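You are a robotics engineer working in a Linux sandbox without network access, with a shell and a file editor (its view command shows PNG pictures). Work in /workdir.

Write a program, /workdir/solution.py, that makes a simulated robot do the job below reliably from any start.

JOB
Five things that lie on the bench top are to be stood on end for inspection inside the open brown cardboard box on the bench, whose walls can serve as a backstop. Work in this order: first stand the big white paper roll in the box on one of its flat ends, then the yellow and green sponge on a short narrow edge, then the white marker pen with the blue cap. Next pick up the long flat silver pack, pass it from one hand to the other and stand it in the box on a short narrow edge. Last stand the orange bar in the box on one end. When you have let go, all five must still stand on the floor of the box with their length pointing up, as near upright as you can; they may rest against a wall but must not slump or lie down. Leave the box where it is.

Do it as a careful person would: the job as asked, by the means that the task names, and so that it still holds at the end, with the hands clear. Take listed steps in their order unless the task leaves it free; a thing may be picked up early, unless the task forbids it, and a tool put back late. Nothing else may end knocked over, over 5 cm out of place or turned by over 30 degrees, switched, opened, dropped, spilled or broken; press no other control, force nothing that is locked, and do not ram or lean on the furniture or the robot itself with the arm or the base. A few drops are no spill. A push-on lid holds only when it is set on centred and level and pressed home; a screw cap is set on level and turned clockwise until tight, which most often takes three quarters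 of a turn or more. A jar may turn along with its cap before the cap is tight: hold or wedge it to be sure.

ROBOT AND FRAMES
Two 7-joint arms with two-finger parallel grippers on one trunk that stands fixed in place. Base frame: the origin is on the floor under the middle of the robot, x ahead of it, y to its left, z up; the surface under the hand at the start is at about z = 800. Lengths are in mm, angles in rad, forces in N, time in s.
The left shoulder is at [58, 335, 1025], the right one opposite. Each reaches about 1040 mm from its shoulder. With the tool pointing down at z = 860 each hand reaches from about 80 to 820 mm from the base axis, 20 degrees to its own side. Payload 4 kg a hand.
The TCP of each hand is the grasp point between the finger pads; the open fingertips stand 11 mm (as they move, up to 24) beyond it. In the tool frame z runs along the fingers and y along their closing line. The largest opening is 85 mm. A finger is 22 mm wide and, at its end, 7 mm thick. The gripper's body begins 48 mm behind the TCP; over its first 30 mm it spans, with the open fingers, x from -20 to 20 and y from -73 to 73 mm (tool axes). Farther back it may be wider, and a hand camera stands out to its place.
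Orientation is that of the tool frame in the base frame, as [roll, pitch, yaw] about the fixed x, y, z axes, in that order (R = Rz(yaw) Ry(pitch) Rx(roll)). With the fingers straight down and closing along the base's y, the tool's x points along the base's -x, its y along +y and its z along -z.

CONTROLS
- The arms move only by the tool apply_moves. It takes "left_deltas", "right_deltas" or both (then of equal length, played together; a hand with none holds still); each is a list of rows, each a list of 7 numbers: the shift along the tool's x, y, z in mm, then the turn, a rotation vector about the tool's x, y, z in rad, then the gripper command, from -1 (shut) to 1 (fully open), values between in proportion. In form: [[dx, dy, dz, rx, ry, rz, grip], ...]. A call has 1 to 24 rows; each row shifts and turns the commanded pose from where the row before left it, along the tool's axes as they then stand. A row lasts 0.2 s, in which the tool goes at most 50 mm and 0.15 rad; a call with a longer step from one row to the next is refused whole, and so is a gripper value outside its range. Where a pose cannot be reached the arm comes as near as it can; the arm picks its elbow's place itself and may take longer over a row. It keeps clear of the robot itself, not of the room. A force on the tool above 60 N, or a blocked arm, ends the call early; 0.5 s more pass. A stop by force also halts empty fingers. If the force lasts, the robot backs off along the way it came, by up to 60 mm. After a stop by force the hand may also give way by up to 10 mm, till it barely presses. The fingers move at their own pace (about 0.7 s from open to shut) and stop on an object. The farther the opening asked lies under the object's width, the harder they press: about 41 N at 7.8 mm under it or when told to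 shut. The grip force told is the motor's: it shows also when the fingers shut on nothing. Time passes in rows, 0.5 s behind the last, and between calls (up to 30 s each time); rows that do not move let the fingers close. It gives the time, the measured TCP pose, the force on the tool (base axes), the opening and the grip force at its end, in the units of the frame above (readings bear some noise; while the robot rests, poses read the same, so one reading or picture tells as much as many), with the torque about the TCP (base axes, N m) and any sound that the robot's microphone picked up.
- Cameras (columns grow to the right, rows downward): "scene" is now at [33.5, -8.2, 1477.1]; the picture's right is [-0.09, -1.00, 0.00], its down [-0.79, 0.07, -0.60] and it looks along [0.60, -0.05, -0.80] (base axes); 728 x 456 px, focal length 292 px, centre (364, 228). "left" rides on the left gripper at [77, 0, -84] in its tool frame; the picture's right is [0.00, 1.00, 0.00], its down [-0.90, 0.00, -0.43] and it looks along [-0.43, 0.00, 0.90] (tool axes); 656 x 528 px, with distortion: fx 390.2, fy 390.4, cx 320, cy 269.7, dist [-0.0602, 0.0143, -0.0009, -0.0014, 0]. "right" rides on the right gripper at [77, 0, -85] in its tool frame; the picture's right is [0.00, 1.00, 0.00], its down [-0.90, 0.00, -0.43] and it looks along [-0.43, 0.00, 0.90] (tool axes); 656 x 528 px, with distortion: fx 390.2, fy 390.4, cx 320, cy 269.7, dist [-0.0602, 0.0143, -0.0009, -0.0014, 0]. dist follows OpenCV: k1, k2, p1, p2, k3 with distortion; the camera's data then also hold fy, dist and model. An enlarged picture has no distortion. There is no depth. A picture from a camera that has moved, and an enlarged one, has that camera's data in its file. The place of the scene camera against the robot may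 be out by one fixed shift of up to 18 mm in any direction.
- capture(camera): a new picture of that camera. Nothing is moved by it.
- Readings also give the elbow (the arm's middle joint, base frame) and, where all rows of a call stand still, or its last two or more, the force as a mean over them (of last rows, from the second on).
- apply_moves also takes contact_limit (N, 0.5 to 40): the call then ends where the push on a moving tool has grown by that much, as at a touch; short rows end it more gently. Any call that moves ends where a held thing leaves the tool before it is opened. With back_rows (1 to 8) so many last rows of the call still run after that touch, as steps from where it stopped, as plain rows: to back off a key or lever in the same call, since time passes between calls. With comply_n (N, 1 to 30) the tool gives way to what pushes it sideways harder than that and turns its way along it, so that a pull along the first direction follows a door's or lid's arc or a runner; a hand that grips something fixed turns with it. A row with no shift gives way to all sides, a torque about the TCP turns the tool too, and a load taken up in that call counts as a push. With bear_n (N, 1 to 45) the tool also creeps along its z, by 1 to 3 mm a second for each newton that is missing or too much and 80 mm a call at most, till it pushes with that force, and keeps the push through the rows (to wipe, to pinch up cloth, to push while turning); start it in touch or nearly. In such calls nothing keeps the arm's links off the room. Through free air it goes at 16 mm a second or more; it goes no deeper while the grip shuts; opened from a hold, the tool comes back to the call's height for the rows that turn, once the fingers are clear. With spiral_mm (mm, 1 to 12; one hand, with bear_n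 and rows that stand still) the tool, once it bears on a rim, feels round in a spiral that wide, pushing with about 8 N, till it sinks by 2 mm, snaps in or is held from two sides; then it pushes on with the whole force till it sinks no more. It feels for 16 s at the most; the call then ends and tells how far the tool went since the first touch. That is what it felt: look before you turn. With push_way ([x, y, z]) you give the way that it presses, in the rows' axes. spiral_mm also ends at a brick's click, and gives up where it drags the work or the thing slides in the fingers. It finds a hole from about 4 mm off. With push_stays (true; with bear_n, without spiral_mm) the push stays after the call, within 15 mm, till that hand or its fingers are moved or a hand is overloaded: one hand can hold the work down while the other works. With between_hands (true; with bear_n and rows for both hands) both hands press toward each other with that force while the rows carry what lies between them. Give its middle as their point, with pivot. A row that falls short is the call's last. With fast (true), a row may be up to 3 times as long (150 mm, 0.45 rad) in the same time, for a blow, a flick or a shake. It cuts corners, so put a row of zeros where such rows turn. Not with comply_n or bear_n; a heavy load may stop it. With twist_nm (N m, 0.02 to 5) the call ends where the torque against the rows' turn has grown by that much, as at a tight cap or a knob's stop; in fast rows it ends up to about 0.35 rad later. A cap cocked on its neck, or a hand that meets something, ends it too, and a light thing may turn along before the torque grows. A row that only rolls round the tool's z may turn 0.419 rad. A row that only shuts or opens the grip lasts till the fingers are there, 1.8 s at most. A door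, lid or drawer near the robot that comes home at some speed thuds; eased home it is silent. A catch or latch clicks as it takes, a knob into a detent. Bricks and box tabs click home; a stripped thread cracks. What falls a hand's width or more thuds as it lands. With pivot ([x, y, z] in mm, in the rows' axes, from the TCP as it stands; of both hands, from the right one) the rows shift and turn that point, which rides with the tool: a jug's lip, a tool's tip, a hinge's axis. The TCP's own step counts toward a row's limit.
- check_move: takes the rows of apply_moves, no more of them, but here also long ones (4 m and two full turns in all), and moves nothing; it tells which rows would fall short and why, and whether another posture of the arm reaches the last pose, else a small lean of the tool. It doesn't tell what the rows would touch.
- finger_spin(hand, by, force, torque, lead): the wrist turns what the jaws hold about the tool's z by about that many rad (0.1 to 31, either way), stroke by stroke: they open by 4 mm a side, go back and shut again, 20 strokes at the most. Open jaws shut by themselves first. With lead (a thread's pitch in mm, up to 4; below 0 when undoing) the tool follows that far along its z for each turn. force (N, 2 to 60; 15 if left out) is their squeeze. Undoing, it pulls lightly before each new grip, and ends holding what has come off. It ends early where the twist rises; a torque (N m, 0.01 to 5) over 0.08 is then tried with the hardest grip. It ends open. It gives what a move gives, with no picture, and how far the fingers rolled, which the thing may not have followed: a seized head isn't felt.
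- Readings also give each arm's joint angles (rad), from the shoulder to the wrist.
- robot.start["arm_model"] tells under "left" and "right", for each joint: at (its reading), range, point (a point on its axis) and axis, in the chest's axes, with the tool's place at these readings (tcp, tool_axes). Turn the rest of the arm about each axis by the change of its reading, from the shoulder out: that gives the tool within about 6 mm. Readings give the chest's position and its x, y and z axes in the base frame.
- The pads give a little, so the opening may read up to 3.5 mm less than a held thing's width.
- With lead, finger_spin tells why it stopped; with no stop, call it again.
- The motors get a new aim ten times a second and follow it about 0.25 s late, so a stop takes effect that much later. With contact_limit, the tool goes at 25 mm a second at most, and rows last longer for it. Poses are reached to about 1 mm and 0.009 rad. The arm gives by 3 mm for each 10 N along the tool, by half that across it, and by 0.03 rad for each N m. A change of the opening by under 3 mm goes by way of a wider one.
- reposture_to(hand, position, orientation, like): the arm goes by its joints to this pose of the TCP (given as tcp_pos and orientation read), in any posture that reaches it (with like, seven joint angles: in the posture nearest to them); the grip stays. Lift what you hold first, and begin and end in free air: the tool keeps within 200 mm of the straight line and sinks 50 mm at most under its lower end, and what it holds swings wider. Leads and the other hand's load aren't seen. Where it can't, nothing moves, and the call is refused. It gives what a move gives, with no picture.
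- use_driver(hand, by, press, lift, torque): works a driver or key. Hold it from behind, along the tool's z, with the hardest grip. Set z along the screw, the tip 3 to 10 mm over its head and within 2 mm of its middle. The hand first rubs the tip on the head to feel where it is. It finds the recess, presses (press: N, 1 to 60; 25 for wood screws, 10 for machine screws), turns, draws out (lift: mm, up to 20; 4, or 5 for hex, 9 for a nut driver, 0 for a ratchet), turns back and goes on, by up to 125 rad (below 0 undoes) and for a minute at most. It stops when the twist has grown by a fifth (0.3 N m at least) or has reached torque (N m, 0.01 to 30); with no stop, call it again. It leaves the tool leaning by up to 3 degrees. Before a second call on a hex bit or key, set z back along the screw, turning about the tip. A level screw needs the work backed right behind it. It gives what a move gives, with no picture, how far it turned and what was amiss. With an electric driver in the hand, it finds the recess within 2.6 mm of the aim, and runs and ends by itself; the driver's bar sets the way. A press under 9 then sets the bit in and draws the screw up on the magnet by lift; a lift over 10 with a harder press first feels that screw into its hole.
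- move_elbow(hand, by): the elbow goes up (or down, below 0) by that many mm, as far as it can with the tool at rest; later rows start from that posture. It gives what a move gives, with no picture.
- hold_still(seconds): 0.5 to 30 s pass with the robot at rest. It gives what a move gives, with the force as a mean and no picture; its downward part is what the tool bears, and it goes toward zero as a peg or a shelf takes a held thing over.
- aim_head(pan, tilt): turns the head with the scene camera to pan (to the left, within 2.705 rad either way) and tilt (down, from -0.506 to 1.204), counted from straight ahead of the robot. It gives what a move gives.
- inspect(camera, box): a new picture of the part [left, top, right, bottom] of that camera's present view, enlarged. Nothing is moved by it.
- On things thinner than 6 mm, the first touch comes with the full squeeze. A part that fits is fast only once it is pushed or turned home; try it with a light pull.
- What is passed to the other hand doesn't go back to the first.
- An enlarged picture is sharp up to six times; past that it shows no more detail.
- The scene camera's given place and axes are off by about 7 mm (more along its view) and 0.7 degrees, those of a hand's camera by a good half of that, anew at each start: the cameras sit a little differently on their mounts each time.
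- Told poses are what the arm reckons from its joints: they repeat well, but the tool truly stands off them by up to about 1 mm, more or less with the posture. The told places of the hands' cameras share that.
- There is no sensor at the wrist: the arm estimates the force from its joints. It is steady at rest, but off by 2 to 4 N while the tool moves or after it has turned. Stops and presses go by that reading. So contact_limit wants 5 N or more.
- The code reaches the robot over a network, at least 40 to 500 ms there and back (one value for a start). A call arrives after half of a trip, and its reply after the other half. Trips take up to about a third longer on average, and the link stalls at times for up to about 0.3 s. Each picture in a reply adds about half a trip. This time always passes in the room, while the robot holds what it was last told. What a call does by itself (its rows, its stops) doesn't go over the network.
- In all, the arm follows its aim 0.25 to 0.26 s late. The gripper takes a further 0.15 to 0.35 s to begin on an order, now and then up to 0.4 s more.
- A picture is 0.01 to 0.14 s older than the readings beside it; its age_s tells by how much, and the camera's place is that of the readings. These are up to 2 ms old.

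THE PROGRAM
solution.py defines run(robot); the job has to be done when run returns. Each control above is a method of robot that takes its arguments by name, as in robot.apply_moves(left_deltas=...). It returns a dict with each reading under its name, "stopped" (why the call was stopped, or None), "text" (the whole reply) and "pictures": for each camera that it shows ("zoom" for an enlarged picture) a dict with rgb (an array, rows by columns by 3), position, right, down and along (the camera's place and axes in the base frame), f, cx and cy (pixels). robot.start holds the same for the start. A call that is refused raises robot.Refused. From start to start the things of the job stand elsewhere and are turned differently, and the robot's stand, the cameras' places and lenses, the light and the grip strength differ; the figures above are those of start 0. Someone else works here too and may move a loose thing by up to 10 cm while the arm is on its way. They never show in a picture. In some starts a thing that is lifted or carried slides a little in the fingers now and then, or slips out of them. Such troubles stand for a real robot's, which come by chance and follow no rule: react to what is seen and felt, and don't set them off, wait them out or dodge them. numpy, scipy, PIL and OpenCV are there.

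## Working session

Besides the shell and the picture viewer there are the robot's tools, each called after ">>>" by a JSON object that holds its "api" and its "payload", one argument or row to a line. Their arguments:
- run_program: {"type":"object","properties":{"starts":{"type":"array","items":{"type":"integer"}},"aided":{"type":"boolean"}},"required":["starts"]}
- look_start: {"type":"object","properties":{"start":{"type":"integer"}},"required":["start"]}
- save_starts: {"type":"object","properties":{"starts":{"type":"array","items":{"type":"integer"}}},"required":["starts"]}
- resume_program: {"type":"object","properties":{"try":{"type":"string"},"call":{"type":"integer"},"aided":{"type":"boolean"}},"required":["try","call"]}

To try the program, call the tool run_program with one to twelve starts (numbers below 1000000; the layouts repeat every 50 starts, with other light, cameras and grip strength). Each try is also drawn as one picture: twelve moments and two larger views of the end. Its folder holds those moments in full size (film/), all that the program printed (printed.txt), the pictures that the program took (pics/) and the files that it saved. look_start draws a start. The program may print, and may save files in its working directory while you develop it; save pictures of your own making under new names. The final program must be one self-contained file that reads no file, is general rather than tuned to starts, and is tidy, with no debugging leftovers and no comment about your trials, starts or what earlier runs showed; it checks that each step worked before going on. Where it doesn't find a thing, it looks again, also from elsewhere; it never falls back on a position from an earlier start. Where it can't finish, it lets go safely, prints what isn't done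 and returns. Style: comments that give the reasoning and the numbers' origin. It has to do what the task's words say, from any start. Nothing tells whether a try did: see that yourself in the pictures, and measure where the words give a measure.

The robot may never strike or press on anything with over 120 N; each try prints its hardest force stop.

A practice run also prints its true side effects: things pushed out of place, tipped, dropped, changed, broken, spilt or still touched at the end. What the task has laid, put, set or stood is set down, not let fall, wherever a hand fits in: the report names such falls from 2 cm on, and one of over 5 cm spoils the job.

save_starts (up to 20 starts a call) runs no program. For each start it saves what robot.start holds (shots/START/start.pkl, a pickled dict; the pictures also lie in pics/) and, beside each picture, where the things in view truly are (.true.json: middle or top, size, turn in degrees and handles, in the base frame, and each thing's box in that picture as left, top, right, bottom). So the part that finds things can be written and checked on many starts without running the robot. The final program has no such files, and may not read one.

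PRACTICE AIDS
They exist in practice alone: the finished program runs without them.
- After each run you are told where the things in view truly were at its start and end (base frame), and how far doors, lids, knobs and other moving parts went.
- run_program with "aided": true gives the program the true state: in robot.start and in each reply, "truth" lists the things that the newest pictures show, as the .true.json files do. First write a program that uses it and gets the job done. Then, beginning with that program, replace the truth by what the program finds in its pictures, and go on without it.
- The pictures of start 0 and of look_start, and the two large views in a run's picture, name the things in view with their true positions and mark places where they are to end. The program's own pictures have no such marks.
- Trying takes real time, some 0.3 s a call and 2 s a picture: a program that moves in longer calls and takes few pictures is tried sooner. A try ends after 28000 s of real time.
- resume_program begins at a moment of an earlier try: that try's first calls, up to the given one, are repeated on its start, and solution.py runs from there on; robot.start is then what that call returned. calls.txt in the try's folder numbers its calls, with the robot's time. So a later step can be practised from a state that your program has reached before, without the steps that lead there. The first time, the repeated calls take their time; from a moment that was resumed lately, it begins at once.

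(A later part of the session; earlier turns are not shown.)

>>> {"api": "run_program", "payload": {
  "starts": [145,146,147,148,174,224,150,151,153,156,162,163]
}}

```text
start 145: the program ran to its end; ended at 506 s after 206 calls; force stops 0; side effects: none; picture: runs/031_start145/film.png
truly, at the start (base frame, mm): till roll middle [413.0, 401.0, 833.0], turned -52.0 degrees; sponge middle [483.0, 219.0, 816.0]; marker pen middle [376.0, 55.0, 809.0], turned -80.0 degrees; dried fish pack middle [470.0, -100.0, 810.0], turned -90.0 degrees; crisp bar middle [470.0, -300.0, 814.0], turned -90.0 degrees; front carton flap middle [609.0, -137.0, 904.0], turned to 11.9 degrees (shut 0.0, open 270.0); right carton flap middle [747.0, -341.0, 904.0], turned to 12.0 degrees (shut 0.0, open 270.0); stock carton middle [759.0, -146.0, 885.0], turned -94.0 degrees; bars key middle [692.0, -468.0, 880.0], slid to -0.0 (shut 0.0, open 3.0)
truly, at the end (base frame, mm): till roll middle [828.0, -216.0, 844.0], turned -21.0 degrees; sponge middle [844.0, -35.0, 851.0]; marker pen middle [764.0, -271.0, 871.0], turned -75.0 degrees; dried fish pack middle [875.0, -128.0, 887.0], turned -94.0 degrees; crisp bar middle [738.0, 13.0, 866.0], turned 176.0 degrees
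truly, parts that move: front carton flap turns from 0 (shut) to 270 (open) degrees: 11.9 at the start, 11.9 to 11.9 on the way, 11.9 at the end; right carton flap turns from 0 (shut) to 270 (open) degrees: 12 at the start, 12 to 12.1 on the way, 12.1 at the end; bars key slides from 0 (shut) to 3 (open) mm: -0 at the start, -0 to -0 on the way, -0 at the end; top bench drawer slides from 0 (shut) to 455 (open) mm: 0 at the start, 0 to 0 on the way, 0 at the end; left carton flap turns from 0 (shut) to 270 (open) degrees: 12 at the start, 12 to 12.1 on the way, 12.1 at the end; second bench drawer slides from 0 (shut) to 455 (open) mm: 0 at the start, 0 to 0 on the way, 0 at the end; back carton flap turns from 0 (shut) to 270 (open) degrees: 11.9 at the start, 11.9 to 11.9 on the way, 11.9 at the end; bags key slides from 0 (shut) to 3 (open) mm: -0 at the start, -0 to -0 on the way, -0 at the end
All five stand in the carton.

start 146: the program ran to its end; ended at 541 s after 248 calls; force stops 0; side effects: none; picture: runs/031_start146/film.png
truly, at the start (base frame, mm): till roll middle [468.0, 459.0, 833.0], turned -161.0 degrees; sponge middle [414.0, 265.0, 816.0]; marker pen middle [503.0, 81.0, 809.0], turned -44.0 degrees; dried fish pack middle [470.0, -150.0, 810.0], turned -90.0 degrees; crisp bar middle [470.0, -350.0, 814.0], turned -90.0 degrees; left carton flap middle [612.0, -270.0, 904.0], turned to 12.0 degrees (shut 0.0, open 270.0); back carton flap middle [787.0, -96.0, 904.0], turned to 11.9 degrees (shut 0.0, open 270.0); stock carton middle [806.0, -245.0, 885.0], turned 7.0 degrees
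truly, at the end (base frame, mm): till roll middle [736.0, -214.0, 844.0], turned -180.0 degrees; sponge middle [946.0, -291.0, 851.0]; marker pen middle [880.0, -331.0, 871.0], turned -50.0 degrees; dried fish pack middle [779.0, -359.0, 887.0], turned -158.0 degrees; crisp bar middle [951.0, -162.0, 866.0], turned 112.0 degrees
truly, parts that move: left carton flap turns from 0 (shut) to 270 (open) degrees: 12 at the start, 12 to 12.1 on the way, 12.1 at the end; back carton flap turns from 0 (shut) to 270 (open) degrees: 11.9 at the start, 11.9 to 11.9 on the way, 11.9 at the end; top bench drawer slides from 0 (shut) to 455 (open) mm: 0 at the start, 0 to 0 on the way, 0 at the end; second bench drawer slides from 0 (shut) to 455 (open) mm: 0 at the start, 0 to 0 on the way, 0 at the end; third bench drawer slides from 0 (shut) to 455 (open) mm: 0 at the start, 0 to 0 on the way, 0 at the end; bars key slides from 0 (shut) to 3 (open) mm: -0 at the start, -0 to -0 on the way, -0 at the end; front carton flap turns from 0 (shut) to 270 (open) degrees: 11.9 at the start, 11.9 to 11.9 on the way, 11.9 at the end; right carton flap turns from 0 (shut) to 270 (open) degrees: 12 at the start, 12 to 12.1 on the way, 12.1 at the end
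All five stand in the carton.

start 147: the program ran to its end; ended at 494 s after 206 calls; force stops 0; side effects: none; picture: runs/031_start147/film.png
truly, at the start (base frame, mm): till roll middle [451.0, 413.0, 833.0], turned -54.0 degrees; sponge middle [467.0, 134.0, 816.0]; marker pen middle [468.0, -26.0, 809.0], turned -18.0 degrees; dried fish pack middle [470.0, -150.0, 810.0], turned -90.0 degrees; crisp bar middle [470.0, -350.0, 814.0], turned -90.0 degrees; front carton flap middle [700.0, -156.0, 904.0], turned to 11.9 degrees (shut 0.0, open 270.0)
truly, at the end (base frame, mm): till roll middle [860.0, -118.0, 844.0], turned 29.0 degrees; sponge middle [963.0, -210.0, 851.0]; marker pen middle [907.0, -251.0, 871.0], turned -44.0 degrees; dried fish pack middle [953.0, -43.0, 887.0], turned -82.0 degrees; crisp bar middle [849.0, 19.0, 866.0], turned -22.0 degrees
truly, parts that move: front carton flap turns from 0 (shut) to 270 (open) degrees: 11.9 at the start, 11.9 to 11.9 on the way, 11.9 at the end; top bench drawer slides from 0 (shut) to 455 (open) mm: 0 at the start, 0 to 0 on the way, 0 at the end; left carton flap turns from 0 (shut) to 270 (open) degrees: 12 at the start, 12 to 12.1 on the way, 12.1 at the end; second bench drawer slides from 0 (shut) to 455 (open) mm: 0 at the start, 0 to 0 on the way, 0 at the end; back carton flap turns from 0 (shut) to 270 (open) degrees: 11.9 at the start, 11.9 to 11.9 on the way, 11.9 at the end; right carton flap turns from 0 (shut) to 270 (open) degrees: 12 at the start, 12 to 12.1 on the way, 12.1 at the end; bars key slides from 0 (shut) to 3 (open) mm: -0 at the start, -0 to -0 on the way, -0 at the end; third bench drawer slides from 0 (shut) to 455 (open) mm: 0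 at the start, 0 to 0 on the way, 0 at the end
All five stand in the carton.

start 148: the program ran to its end; ended at 459 s after 212 calls; force stops 0; side effects: none; picture: runs/031_start148/film.png
truly, at the start (base frame, mm): till roll middle [467.0, 200.0, 833.0], turned -49.0 degrees; stock carton top [733.0, 73.0, 804.0], turned -172.0 degrees; sponge middle [315.0, 210.0, 816.0]; marker pen middle [322.0, 29.0, 809.0], turned -103.0 degrees; dried fish pack middle [420.0, -200.0, 810.0], turned -90.0 degrees; crisp bar middle [420.0, -400.0, 814.0], turned -90.0 degrees; right carton flap middle [540.0, 45.0, 904.0], turned to 12.0 degrees (shut 0.0, open 270.0); front carton flap middle [712.0, 222.0, 904.0], turned to 11.9 degrees (shut 0.0, open 270.0); back carton flap middle [754.0, -76.0, 904.0], turned to 11.9 degrees (shut 0.0, open 270.0); stock carton middle [733.0, 73.0, 885.0], turned -172.0 degrees
truly, at the end (base frame, mm): till roll middle [857.0, 122.0, 844.0], turned -171.0 degrees; stock carton top [733.0, 73.0, 804.0], turned -172.0 degrees; sponge middle [766.0, 153.0, 851.0]; marker pen middle [897.0, 12.0, 871.0], turned -27.0 degrees; dried fish pack middle [766.0, -40.0, 887.0], turned 8.0 degrees; crisp bar middle [642.0, 174.0, 866.0], turned 8.0 degrees
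truly, parts that move: right carton flap turns from 0 (shut) to 270 (open) degrees: 12 at the start, 12 to 12.1 on the way, 12.1 at the end; front carton flap turns from 0 (shut) to 270 (open) degrees: 11.9 at the start, 11.9 to 11.9 on the way, 11.9 at the end; back carton flap turns from 0 (shut) to 270 (open) degrees: 11.9 at the start, 11.9 to 11.9 on the way, 11.9 at the end; top bench drawer slides from 0 (shut) to 455 (open) mm: 0 at the start, 0 to 0 on the way, 0 at the end; second bench drawer slides from 0 (shut) to 455 (open) mm: 0 at the start, 0 to 0 on the way, 0 at the end; third bench drawer slides from 0 (shut) to 455 (open) mm: 0 at the start, 0 to 0 on the way, 0 at the end; left carton flap turns from 0 (shut) to 270 (open) degrees: 12 at the start, 12 to 12.1 on the way, 12.1 at the end; bars key slides from 0 (shut) to 3 (open) mm: -0 at the start, -0 to -0 on the way, -0 at the end
All five stand in the carton.

start 174: the program ran to its end; ended at 515 s after 242 calls; force stops 0; side effects: none; picture: runs/031_start174/film.png
truly, at the start (base frame, mm): till roll middle [529.0, 286.0, 833.0], turned 74.0 degrees; stock carton top [902.0, -20.0, 804.0], turned 142.0 degrees; sponge middle [574.0, 168.0, 816.0]; marker pen middle [573.0, -43.0, 809.0], turned -22.0 degrees; dried fish pack middle [520.0, -200.0, 810.0], turned -90.0 degrees; crisp bar middle [520.0, -400.0, 814.0], turned -90.0 degrees; right carton flap middle [747.0, 99.0, 904.0], turned to 12.0 degrees (shut 0.0, open 270.0)
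truly, at the end (base frame, mm): till roll middle [965.0, -3.0, 844.0], turned -150.0 degrees; stock carton top [902.0, -20.0, 804.0], turned 142.0 degrees; sponge middle [888.0, -60.0, 851.0]; marker pen middle [967.0, 68.0, 871.0], turned 18.0 degrees; dried fish pack middle [1024.0, -107.0, 887.0], turned -98.0 degrees; crisp bar middle [902.0, 121.0, 866.0], turned 143.0 degrees
truly, parts that move: right carton flap turns from 0 (shut) to 270 (open) degrees: 12 at the start, 12 to 12.1 on the way, 12.1 at the end; front carton flap turns from 0 (shut) to 270 (open) degrees: 11.9 at the start, 11.9 to 11.9 on the way, 11.9 at the end; back carton flap turns from 0 (shut) to 270 (open) degrees: 11.9 at the start, 11.9 to 11.9 on the way, 11.9 at the end; top bench drawer slides from 0 (shut) to 455 (open) mm: 0 at the start, 0 to 0 on the way, 0 at the end; second bench drawer slides from 0 (shut) to 455 (open) mm: 0 at the start, 0 to 0 on the way, 0 at the end; left carton flap turns from 0 (shut) to 270 (open) degrees: 12 at the start, 12 to 12.1 on the way, 12.1 at the end; third bench drawer slides from 0 (shut) to 455 (open) mm: 0 at the start, 0 to 0 on the way, 0 at the end; bars key slides from 0 (shut) to 3 (open) mm: -0 at the start, -0 to -0 on the way, -0 at the end
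All five stand in the carton.

start 224: the program ran to its end; ended at 571 s after 223 calls; force stops 0; side effects: none; picture: runs/031_start224/film.png
truly, at the start (base frame, mm): till roll middle [529.0, 286.0, 833.0], turned 74.0 degrees; stock carton top [902.0, -20.0, 804.0], turned 142.0 degrees; sponge middle [574.0, 168.0, 816.0]; marker pen middle [573.0, -43.0, 809.0], turned -22.0 degrees; dried fish pack middle [520.0, -200.0, 810.0], turned -90.0 degrees; crisp bar middle [520.0, -400.0, 814.0], turned -90.0 degrees; right carton flap middle [747.0, 99.0, 904.0], turned to 12.0 degrees (shut 0.0, open 270.0)
truly, at the end (base frame, mm): till roll middle [964.0, -26.0, 844.0], turned -151.0 degrees; sponge middle [868.0, -24.0, 851.0]; marker pen middle [938.0, -98.0, 871.0], turned -46.0 degrees; dried fish pack middle [972.0, 58.0, 887.0], turned -67.0 degrees; crisp bar middle [902.0, 123.0, 866.0], turned 142.0 degrees
truly, parts that move: right carton flap turns from 0 (shut) to 270 (open) degrees: 12 at the start, 12 to 12.1 on the way, 12.1 at the end; back carton flap turns from 0 (shut) to 270 (open) degrees: 11.9 at the start, 11.9 to 11.9 on the way, 11.9 at the end; top bench drawer slides from 0 (shut) to 455 (open) mm: 0 at the start, 0 to 0 on the way, 0 at the end; second bench drawer slides from 0 (shut) to 455 (open) mm: 0 at the start, 0 to 0 on the way, 0 at the end; front carton flap turns from 0 (shut) to 270 (open) degrees: 11.9 at the start, 11.9 to 11.9 on the way, 11.9 at the end; left carton flap turns from 0 (shut) to 270 (open) degrees: 12 at the start, 12 to 12.1 on the way, 12.1 at the end; bars key slides from 0 (shut) to 3 (open) mm: -0 at the start, -0 to -0 on the way, -0 at the end; bags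 key slides from 0 (shut) to 3 (open) mm: -0 at the start, -0 to -0 on the way, -0 at the end
All five stand in the carton.

start 150: the program ran to its end; ended at 532 s after 235 calls; force stops 0; side effects: none; picture: runs/031_start150/film.png
truly, at the start (base frame, mm): till roll middle [521.0, 393.0, 833.0], turned -126.0 degrees; stock carton top [796.0, 28.0, 804.0], turned 17.0 degrees; sponge middle [508.0, 215.0, 816.0]; marker pen middle [435.0, 226.0, 809.0], turned 96.0 degrees; dried fish pack middle [470.0, -150.0, 810.0], turned -90.0 degrees; crisp bar middle [470.0, -350.0, 814.0], turned -90.0 degrees; left carton flap middle [610.0, -31.0, 904.0], turned to 12.0 degrees (shut 0.0, open 270.0); stock carton middle [796.0, 28.0, 885.0], turned 17.0 degrees; front carton flap middle [841.0, -116.0, 904.0], turned to 11.9 degrees (shut 0.0, open 270.0); back carton flap middle [751.0, 171.0, 904.0], turned to 11.9 degrees (shut 0.0, open 270.0)
truly, at the end (base frame, mm): till roll middle [831.0, -40.0, 844.0], turned -63.0 degrees; stock carton top [796.0, 28.0, 804.0], turned 17.0 degrees; sponge middle [756.0, 109.0, 851.0]; marker pen middle [944.0, -26.0, 871.0], turned -41.0 degrees; dried fish pack middle [752.0, -108.0, 887.0], turned -163.0 degrees; crisp bar middle [944.0, 85.0, 866.0], turned -73.0 degrees
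truly, parts that move: left carton flap turns from 0 (shut) to 270 (open) degrees: 12 at the start, 12 to 12.1 on the way, 12.1 at the end; front carton flap turns from 0 (shut) to 270 (open) degrees: 11.9 at the start, 11.9 to 11.9 on the way, 11.9 at the end; back carton flap turns from 0 (shut) to 270 (open) degrees: 11.9 at the start, 11.9 to 11.9 on the way, 11.9 at the end; top bench drawer slides from 0 (shut) to 455 (open) mm: 0 at the start, 0 to 0 on the way, 0 at the end; second bench drawer slides from 0 (shut) to 455 (open) mm: 0 at the start, 0 to 0 on the way, 0 at the end; right carton flap turns from 0 (shut) to 270 (open) degrees: 12 at the start, 12 to 12.1 on the way, 12.1 at the end; third bench drawer slides from 0 (shut) to 455 (open) mm: 0 at the start, 0 to 0 on the way, 0 at the end; bars key slides from 0 (shut) to 3 (open) mm: -0 at the start, -0 to -0 on the way, -0 at the end
All five stand in the carton.

start 151: the program ran to its end; ended at 505 s after 234 calls; force stops 0; side effects: none; picture: runs/031_start151/film.png
truly, at the start (base frame, mm): till roll middle [429.0, 496.0, 833.0], turned 66.0 degrees; stock carton top [823.0, -172.0, 804.0], turned -168.0 degrees; sponge middle [613.0, 93.0, 816.0]; marker pen middle [627.0, 291.0, 809.0], turned -138.0 degrees; dried fish pack middle [520.0, -100.0, 810.0], turned -90.0 degrees; crisp bar middle [520.0, -300.0, 814.0], turned -90.0 degrees; right carton flap middle [632.0, -214.0, 904.0], turned to 12.0 degrees (shut 0.0, open 270.0); front carton flap middle [791.0, -25.0, 904.0], turned to 11.9 degrees (shut 0.0, open 270.0)
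truly, at the end (base frame, mm): till roll middle [962.0, -188.0, 844.0], turned 159.0 degrees; sponge middle [816.0, -81.0, 851.0]; marker pen middle [909.0, -268.0, 871.0], turned 126.0 degrees; dried fish pack middle [963.0, -89.0, 887.0], turned -63.0 degrees; crisp bar middle [825.0, -283.0, 866.0], turned 42.0 degrees
truly, parts that move: right carton flap turns from 0 (shut) to 270 (open) degrees: 12 at the start, 12 to 12.1 on the way, 12.1 at the end; front carton flap turns from 0 (shut) to 270 (open) degrees: 11.9 at the start, 11.9 to 11.9 on the way, 11.9 at the end; top bench drawer slides from 0 (shut) to 455 (open) mm: 0 at the start, 0 to 0 on the way, 0 at the end; left carton flap turns from 0 (shut) to 270 (open) degrees: 12 at the start, 12 to 12.1 on the way, 12.1 at the end; back carton flap turns from 0 (shut) to 270 (open) degrees: 11.9 at the start, 11.9 to 11.9 on the way, 11.9 at the end; bars key slides from 0 (shut) to 3 (open) mm: -0 at the start, -0 to -0 on the way, -0 at the end; bags key slides from 0 (shut) to 3 (open) mm: -0 at the start, -0 to -0 on the way, -0 at the end; scale platter slides from -2 (shut) to 6 (open) mm: 0 at the start, 0 to 0 on the way, 0 at the end
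marker pen: it is 62 mm and 15 degrees off where it was seen
All five stand in the carton.

start 153: the program ran to its end; ended at 526 s after 251 calls; force stops 0; side effects: none; picture: runs/031_start153/film.png
truly, at the start (base frame, mm): till roll middle [586.0, 372.0, 833.0], turned 21.0 degrees; sponge middle [420.0, -36.0, 816.0]; marker pen middle [598.0, 111.0, 809.0], turned 33.0 degrees; dried fish pack middle [520.0, -200.0, 810.0], turned -90.0 degrees; crisp bar middle [520.0, -400.0, 814.0], turned -90.0 degrees; back carton flap middle [747.0, -114.0, 904.0], turned to 11.9 degrees (shut 0.0, open 270.0)
truly, at the end (base frame, mm): till roll middle [963.0, 3.0, 844.0], turned -151.0 degrees; sponge middle [899.0, -78.0, 851.0]; marker pen middle [912.0, 66.0, 871.0], turned 49.0 degrees; dried fish pack middle [1001.0, -57.0, 887.0], turned -61.0 degrees; crisp bar middle [1024.0, -135.0, 866.0], turned 104.0 degrees
truly, parts that move: back carton flap turns from 0 (shut) to 270 (open) degrees: 11.9 at the start, 11.9 to 11.9 on the way, 11.9 at the end; right carton flap turns from 0 (shut) to 270 (open) degrees: 12 at the start, 12 to 12.1 on the way, 12.1 at the end; top bench drawer slides from 0 (shut) to 455 (open) mm: 0 at the start, 0 to 0 on the way, 0 at the end; second bench drawer slides from 0 (shut) to 455 (open) mm: 0 at the start, 0 to 0 on the way, 0 at the end; front carton flap turns from 0 (shut) to 270 (open) degrees: 11.9 at the start, 11.9 to 11.9 on the way, 11.9 at the end; left carton flap turns from 0 (shut) to 270 (open) degrees: 12 at the start, 12 to 12.1 on the way, 12.1 at the end; bars key slides from 0 (shut) to 3 (open) mm: -0 at the start, -0 to -0 on the way, -0 at the end; bags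 key slides from 0 (shut) to 3 (open) mm: -0 at the start, -0 to -0 on the way, -0 at the end
sponge: its spot in the carton is out of reach
All five stand in the carton.

start 156: the program ran to its end; ended at 514 s after 215 calls; force stops 0; side effects: none; picture: runs/031_start156/film.png
truly, at the start (base frame, mm): till roll middle [524.0, 330.0, 833.0], turned 24.0 degrees; stock carton top [803.0, -102.0, 804.0], turned 11.0 degrees; sponge middle [427.0, 194.0, 816.0]; marker pen middle [513.0, 65.0, 809.0], turned 82.0 degrees; dried fish pack middle [470.0, -150.0, 810.0], turned -90.0 degrees; crisp bar middle [470.0, -350.0, 814.0], turned -90.0 degrees; left carton flap middle [611.0, -140.0, 904.0], turned to 12.0 degrees (shut 0.0, open 270.0); back carton flap middle [774.0, 45.0, 904.0], turned to 11.9 degrees (shut 0.0, open 270.0); top bench drawer middle [590.0, 104.0, 686.0], slid to 0.0 (shut 0.0, open 455.0)
truly, at the end (base frame, mm): till roll middle [895.0, -27.0, 844.0], turned -123.0 degrees; sponge middle [824.0, -137.0, 851.0]; marker pen middle [812.0, 13.0, 871.0], turned 65.0 degrees; dried fish pack middle [965.0, -97.0, 887.0], turned -79.0 degrees; crisp bar middle [738.0, -3.0, 866.0], turned -4.0 degrees
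truly, parts that move: left carton flap turns from 0 (shut) to 270 (open) degrees: 12 at the start, 12 to 12.1 on the way, 12.1 at the end; back carton flap turns from 0 (shut) to 270 (open) degrees: 11.9 at the start, 11.9 to 11.9 on the way, 11.9 at the end; top bench drawer slides from 0 (shut) to 455 (open) mm: 0 at the start, 0 to 0 on the way, 0 at the end; second bench drawer slides from 0 (shut) to 455 (open) mm: 0 at the start, 0 to 0 on the way, 0 at the end; right carton flap turns from 0 (shut) to 270 (open) degrees: 12 at the start, 12 to 12.1 on the way, 12.1 at the end; front carton flap turns from 0 (shut) to 270 (open) degrees: 11.9 at the start, 11.9 to 11.9 on the way, 11.9 at the end; bars key slides from 0 (shut) to 3 (open) mm: -0 at the start, -0 to -0 on the way, -0 at the end; bags key slides from 0 (shut) to 3 (open) mm: -0 at the start, -0 to -0 on the way, -0 at the end
All five stand in the carton.

start 162: the program ran to its end; ended at 543 s after 242 calls; force stops 0; side effects: none; picture: runs/031_start162/film.png
truly, at the start (base frame, mm): till roll middle [455.0, 292.0, 833.0], turned 170.0 degrees; sponge middle [611.0, 252.0, 816.0]; marker pen middle [578.0, 71.0, 809.0], turned 172.0 degrees; dried fish pack middle [520.0, -100.0, 810.0], turned -90.0 degrees; crisp bar middle [520.0, -300.0, 814.0], turned -90.0 degrees; left carton flap middle [742.0, -16.0, 904.0], turned to 12.0 degrees (shut 0.0, open 270.0)
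truly, at the end (base frame, mm): till roll middle [828.0, 82.0, 844.0], turned 78.0 degrees; stock carton top [895.0, 106.0, 804.0], turned 38.0 degrees; sponge middle [1031.0, 99.0, 851.0]; marker pen middle [1005.0, 192.0, 871.0], turned 26.0 degrees; dried fish pack middle [969.0, 25.0, 887.0], turned -127.0 degrees; crisp bar middle [900.0, -35.0, 866.0], turned 38.0 degrees
truly, parts that move: left carton flap turns from 0 (shut) to 270 (open) degrees: 12 at the start, 12 to 12.1 on the way, 12.1 at the end; back carton flap turns from 0 (shut) to 270 (open) degrees: 11.9 at the start, 11.9 to 11.9 on the way, 11.9 at the end; top bench drawer slides from 0 (shut) to 455 (open) mm: 0 at the start, 0 to 0 on the way, 0 at the end; second bench drawer slides from 0 (shut) to 455 (open) mm: 0 at the start, 0 to 0 on the way, 0 at the end; front carton flap turns from 0 (shut) to 270 (open) degrees: 11.9 at the start, 11.9 to 11.9 on the way, 11.9 at the end; right carton flap turns from 0 (shut) to 270 (open) degrees: 12 at the start, 12 to 12.1 on the way, 12.1 at the end; third bench drawer slides from 0 (shut) to 455 (open) mm: 0 at the start, 0 to 0 on the way, 0 at the end; bars key slides from 0 (shut) to 3 (open) mm: -0 at the start, -0 to -0 on the way, -0 at the end
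All five stand in the carton.

start 163: the program ran to its end; ended at 483 s after 215 calls; force stops 0; side effects: none; picture: runs/031_start163/film.png
truly, at the start (base frame, mm): till roll middle [515.0, 282.0, 833.0], turned -142.0 degrees; sponge middle [638.0, 170.0, 816.0]; marker pen middle [498.0, -91.0, 809.0], turned -127.0 degrees; dried fish pack middle [520.0, -200.0, 810.0], turned -90.0 degrees; crisp bar middle [520.0, -400.0, 814.0], turned -90.0 degrees; left carton flap middle [715.0, -260.0, 904.0], turned to 12.0 degrees (shut 0.0, open 270.0)
truly, at the end (base frame, mm): till roll middle [907.0, -138.0, 844.0], turned 50.0 degrees; sponge middle [1029.0, -211.0, 851.0]; marker pen middle [989.0, -269.0, 871.0], turned -20.0 degrees; dried fish pack middle [1042.0, -116.0, 887.0], turned -71.0 degrees; crisp bar middle [915.0, -304.0, 866.0], turned 49.0 degrees
truly, parts that move: left carton flap turns from 0 (shut) to 270 (open) degrees: 12 at the start, 12 to 12.1 on the way, 12.1 at the end; bars key slides from 0 (shut) to 3 (open) mm: -0 at the start, -0 to -0 on the way, -0 at the end; back carton flap turns from 0 (shut) to 270 (open) degrees: 11.9 at the start, 11.9 to 11.9 on the way, 11.9 at the end; top bench drawer slides from 0 (shut) to 455 (open) mm: 0 at the start, 0 to 0 on the way, 0 at the end; second bench drawer slides from 0 (shut) to 455 (open) mm: 0 at the start, 0 to 0 on the way, 0 at the end; front carton flap turns from 0 (shut) to 270 (open) degrees: 11.9 at the start, 11.9 to 11.9 on the way, 11.9 at the end; right carton flap turns from 0 (shut) to 270 (open) degrees: 12 at the start, 12 to 12.1 on the way, 12.1 at the end; third bench drawer slides from 0 (shut) to 455 (open)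 mm: 0 at the start, 0 to 0 on the way, 0 at the end
All five stand in the carton.
```

```bash
cd /workdir && cmp solution.py final_v4.py && echo same; wc -l solution.py; tail -5 mc_d.txt; grep -c OK mc_d.txt; grep FAIL mc_d.txt; pgrep -af mc.py; ls runs | tail -15
```

```text
same
2112 solution.py
2036 OK 26s Ll50/l42/r68/r68/r68 roll:l50 onge:l42  pen:r68 pack:l72 pack:r68  bar:r68 looks5 | 
2037 OK 26s Lr50/l50/r68/r68/r60 roll:r50 onge:l50  pen:r68 pack:l72 pack:r68  bar:r84 stage: bar SLID SLID  bar:r60 looks5 | 
2038 OK 32s Lr20/r50/r60/r60/r60 roll:l72 stage:roll roll:r20 onge:r50  pen:r60 pack:l72 pack:r60  bar:r60 looks5 | 
2039 OK 20s Ll50/r42/l60/r75/r60 roll:l50 onge:l72 stage:onge onge:r42  pen:l60 pack:l60 pack:r75  bar:r60 SLID looks5 | 
2040 OK 19s Ll58/r58/l60/l75/r60 roll:l58 onge:l72 stage:onge onge:r58  pen:l60 pack:r72 pack:l75  bar:r60 looks5 | 
42
031_start147
031_start148
031_start150
031_start151
031_start153
031_start156
031_start162
031_start163
031_start174
031_start224
seq_ack.pk
seq_bar.pk
seq_nge.pk
seq_oll.pk
seq_pen.pk
```

```bash
cd /workdir && grep -n -i -E "open\(|pickle|truth|\.json|np\.save|imwrite|start [0-9]|trial|debug|TODO|run [0-9]" solution.py | head -20; sed -n 1,80p solution.py
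```

```text
667:                trial = path[i].copy()
668:                trial[joint] += 0.5 * ((path[i - 1][joint] + path[i + 1][joint]) / 2 - trial[joint])
669:                if is_free(path[i - 1], trial) and is_free(trial, path[i + 1]):
670:                    path[i] = trial
1283:        def misses(trial):
1284:            frames = told @ small_move(trial.reshape(3, 6) * spreads)[owners]
1287:            return np.r_[(points[:, 0] - points[:, 1])[:, :2].ravel(), trial]
1289:        trial = (values / spreads).ravel()
1291:            trial = least_squares(misses, trial, loss=loss, f_scale=scale).x
1292:        values = trial.reshape(3, 6) * spreads
1404:        trials = mean + RANDOM.normal(size=(count, len(mean))) @ spread.T
1405:        scores = score(trials, width)
1406:        best = trials[np.argsort(-scores)[:30]]
1502:        def score(trials, width):
1503:            alike, edge, _ = self.rate(moves(trials), self.outline(moves(trials.mean(0)), 240), min(width, 14))
1504:            return alike + 2 * edge - pull(trials, spreads)  # colours bleed into shadows, so edges count double
1581:        def score(trials, width, thinning=1):
1582:            seen = sampled(fields[width], view.project(carry(moves(trials), self.points[::thinning])))
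1584:            turning = pull(trials[:, 3:], self.spreads[3:])
1585:            cost = pull(trials[:, :3], self.spreads[:3]) + np.minimum(turning, 0.015 + turning / 8)
"""Stand five things on end in an open carton with a two-armed robot.

The plan in short:

* A thing that lies flat is gripped with the hand leaning along its length.  Turned upright,
  it then hangs from a hand that slants over the carton's near wall.  The slant is also what
  lets the arm reach the far side of the carton.
* Roll, sponge and pen have flat ends and stand free.  Pack and bar end in thin crimped seams,
  so they are leant against a wall by a few degrees.
* The five places are chosen together, so that no later hand sweeps an earlier thing.
* A thing that the placing hand cannot grip as it lies is first laid down where it can.  The
  pack goes from hand to hand in the air.
* Things are found by fitting their outlines to the pictures.  The hand's camera watches how a
  carried thing slides in the fingers, and sees whether it stands once it is let go.
* After any setback the thing is looked for again and the plan goes on from what is seen.

Lengths are in mm and angles in rad.  Poses are 4 x 4 matrices in the base frame.
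"""
import itertools
from collections import Counter, namedtuple
from contextlib import suppress
from dataclasses import dataclass, field, replace
from functools import cached_property

import cv2
import numpy as np
from scipy.optimize import least_squares
from scipy.spatial import ConvexHull
from scipy.spatial.distance import cdist
from scipy.spatial.transform import Rotation

HANDS = ("left", "right")
OTHER = {"left": "right", "right": "left"}
X, Y, Z = np.eye(3)
DEG = np.pi / 180
RANDOM = np.random.default_rng(0)

# The bench height is given with the job; the carton's sizes are measured in pictures.
BENCH_Z = 800.0
BOX_OUTER = np.array([180.0, 135.0])  # half length and half width
BOX_WALL = 4.0
BOX_INNER = BOX_OUTER - BOX_WALL
FLOOR_Z = BENCH_Z + BOX_WALL
RIM_Z = BENCH_Z + 170.0
FLAP_DROP, FLAP_REACH = 132.0, 33.0  # the 135 mm flaps hang from the rim, 12 degrees outward


class Setback(Exception):
    """A step did not work.  The thing in question is looked for again and tried anew."""


class DeadEnd(Setback):
    """A setback after which the same plan would fail again."""


# ------------------------------------------------------------------------------------------
# Poses
# ------------------------------------------------------------------------------------------

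def pose(position=(0, 0, 0), axes=np.eye(3)):
    """One pose or a stack of poses, from positions and rotation matrices."""
    position, axes = np.asarray(position, float), np.asarray(axes, float)
    result = np.zeros(np.broadcast_shapes(position.shape[:-1], axes.shape[:-2]) + (4, 4))
    result[..., :3, :3], result[..., :3, 3], result[..., 3, 3] = axes, position, 1
    return result


def turn(axis, angle):
    """Rotation matrices about a unit axis (Rodrigues' formula), one for each angle."""
    cross = np.cross(np.eye(3), axis)
    angle = np.asarray(angle, float)[..., None, None]
    return np.eye(3) + np.sin(angle) * cross + (1 - np.cos(angle)) * (cross @ cross)


def inverse(frame):
    back = np.swapaxes(frame[..., :3, :3], -1, -2)
    return pose(-(back @ frame[..., :3, 3:])[..., 0], back)


def carry(frame, points):
```

```bash
cd /workdir && pkill -f mc.py; ls runs/031_start224; cat runs/031_start224/printed.txt | tail -20; for d in runs/031_start*; do echo "$d: $(tail -1 $d/printed.txt)"; done
```

```text
calls.txt
film
film.png
pics
printed.txt
solution.py
All five stand in the carton.
runs/031_start145: All five stand in the carton.
runs/031_start146: All five stand in the carton.
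runs/031_start147: All five stand in the carton.
runs/031_start148: All five stand in the carton.
runs/031_start150: All five stand in the carton.
runs/031_start151: All five stand in the carton.
runs/031_start153: All five stand in the carton.
runs/031_start156: All five stand in the carton.
runs/031_start162: All five stand in the carton.
runs/031_start163: All five stand in the carton.
runs/031_start174: All five stand in the carton.
runs/031_start224: All five stand in the carton.
```

View /workdir/runs/031_start224/film.png

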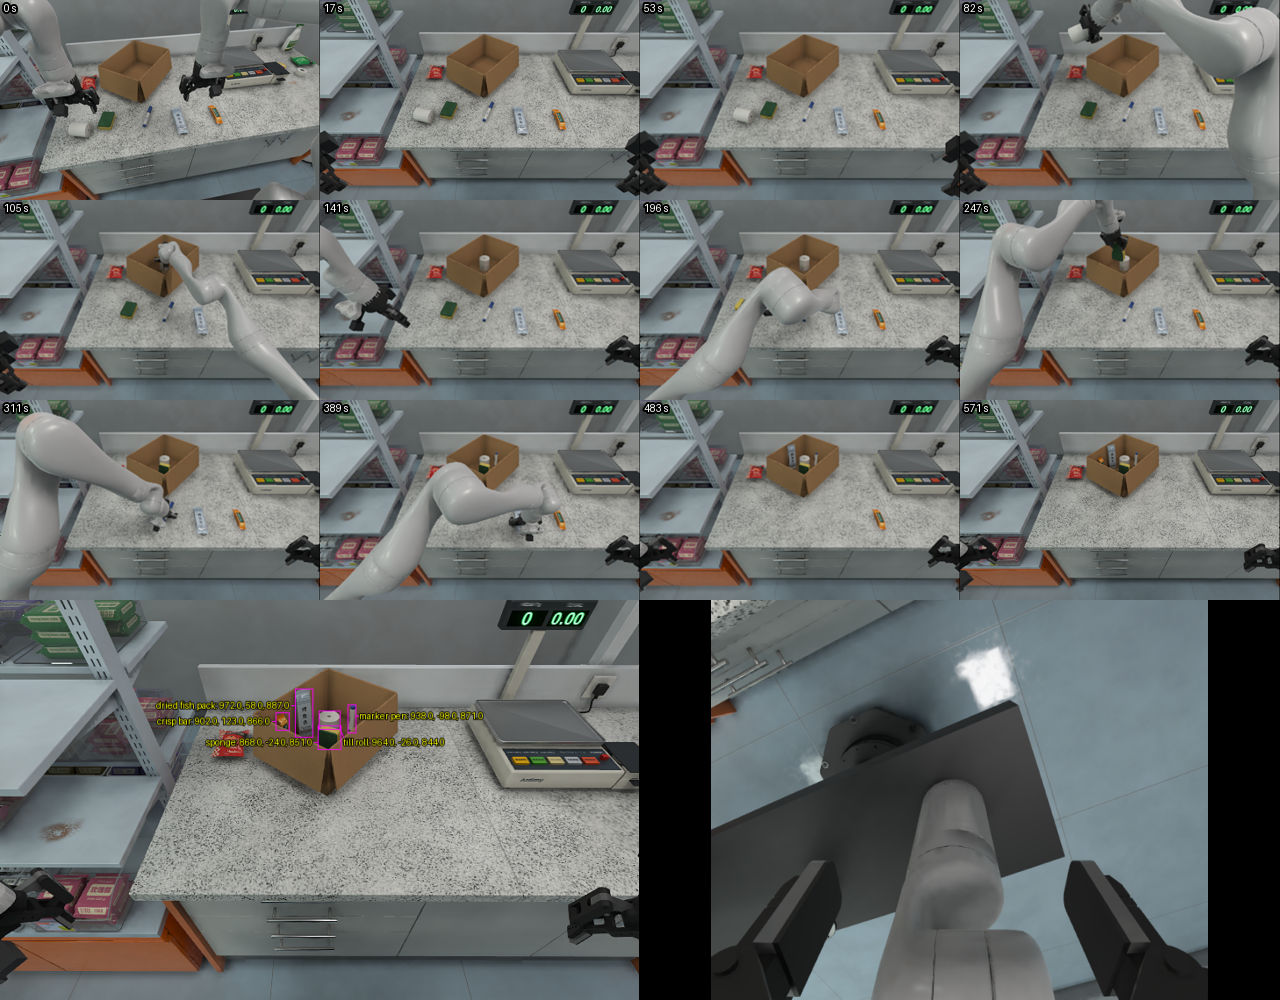

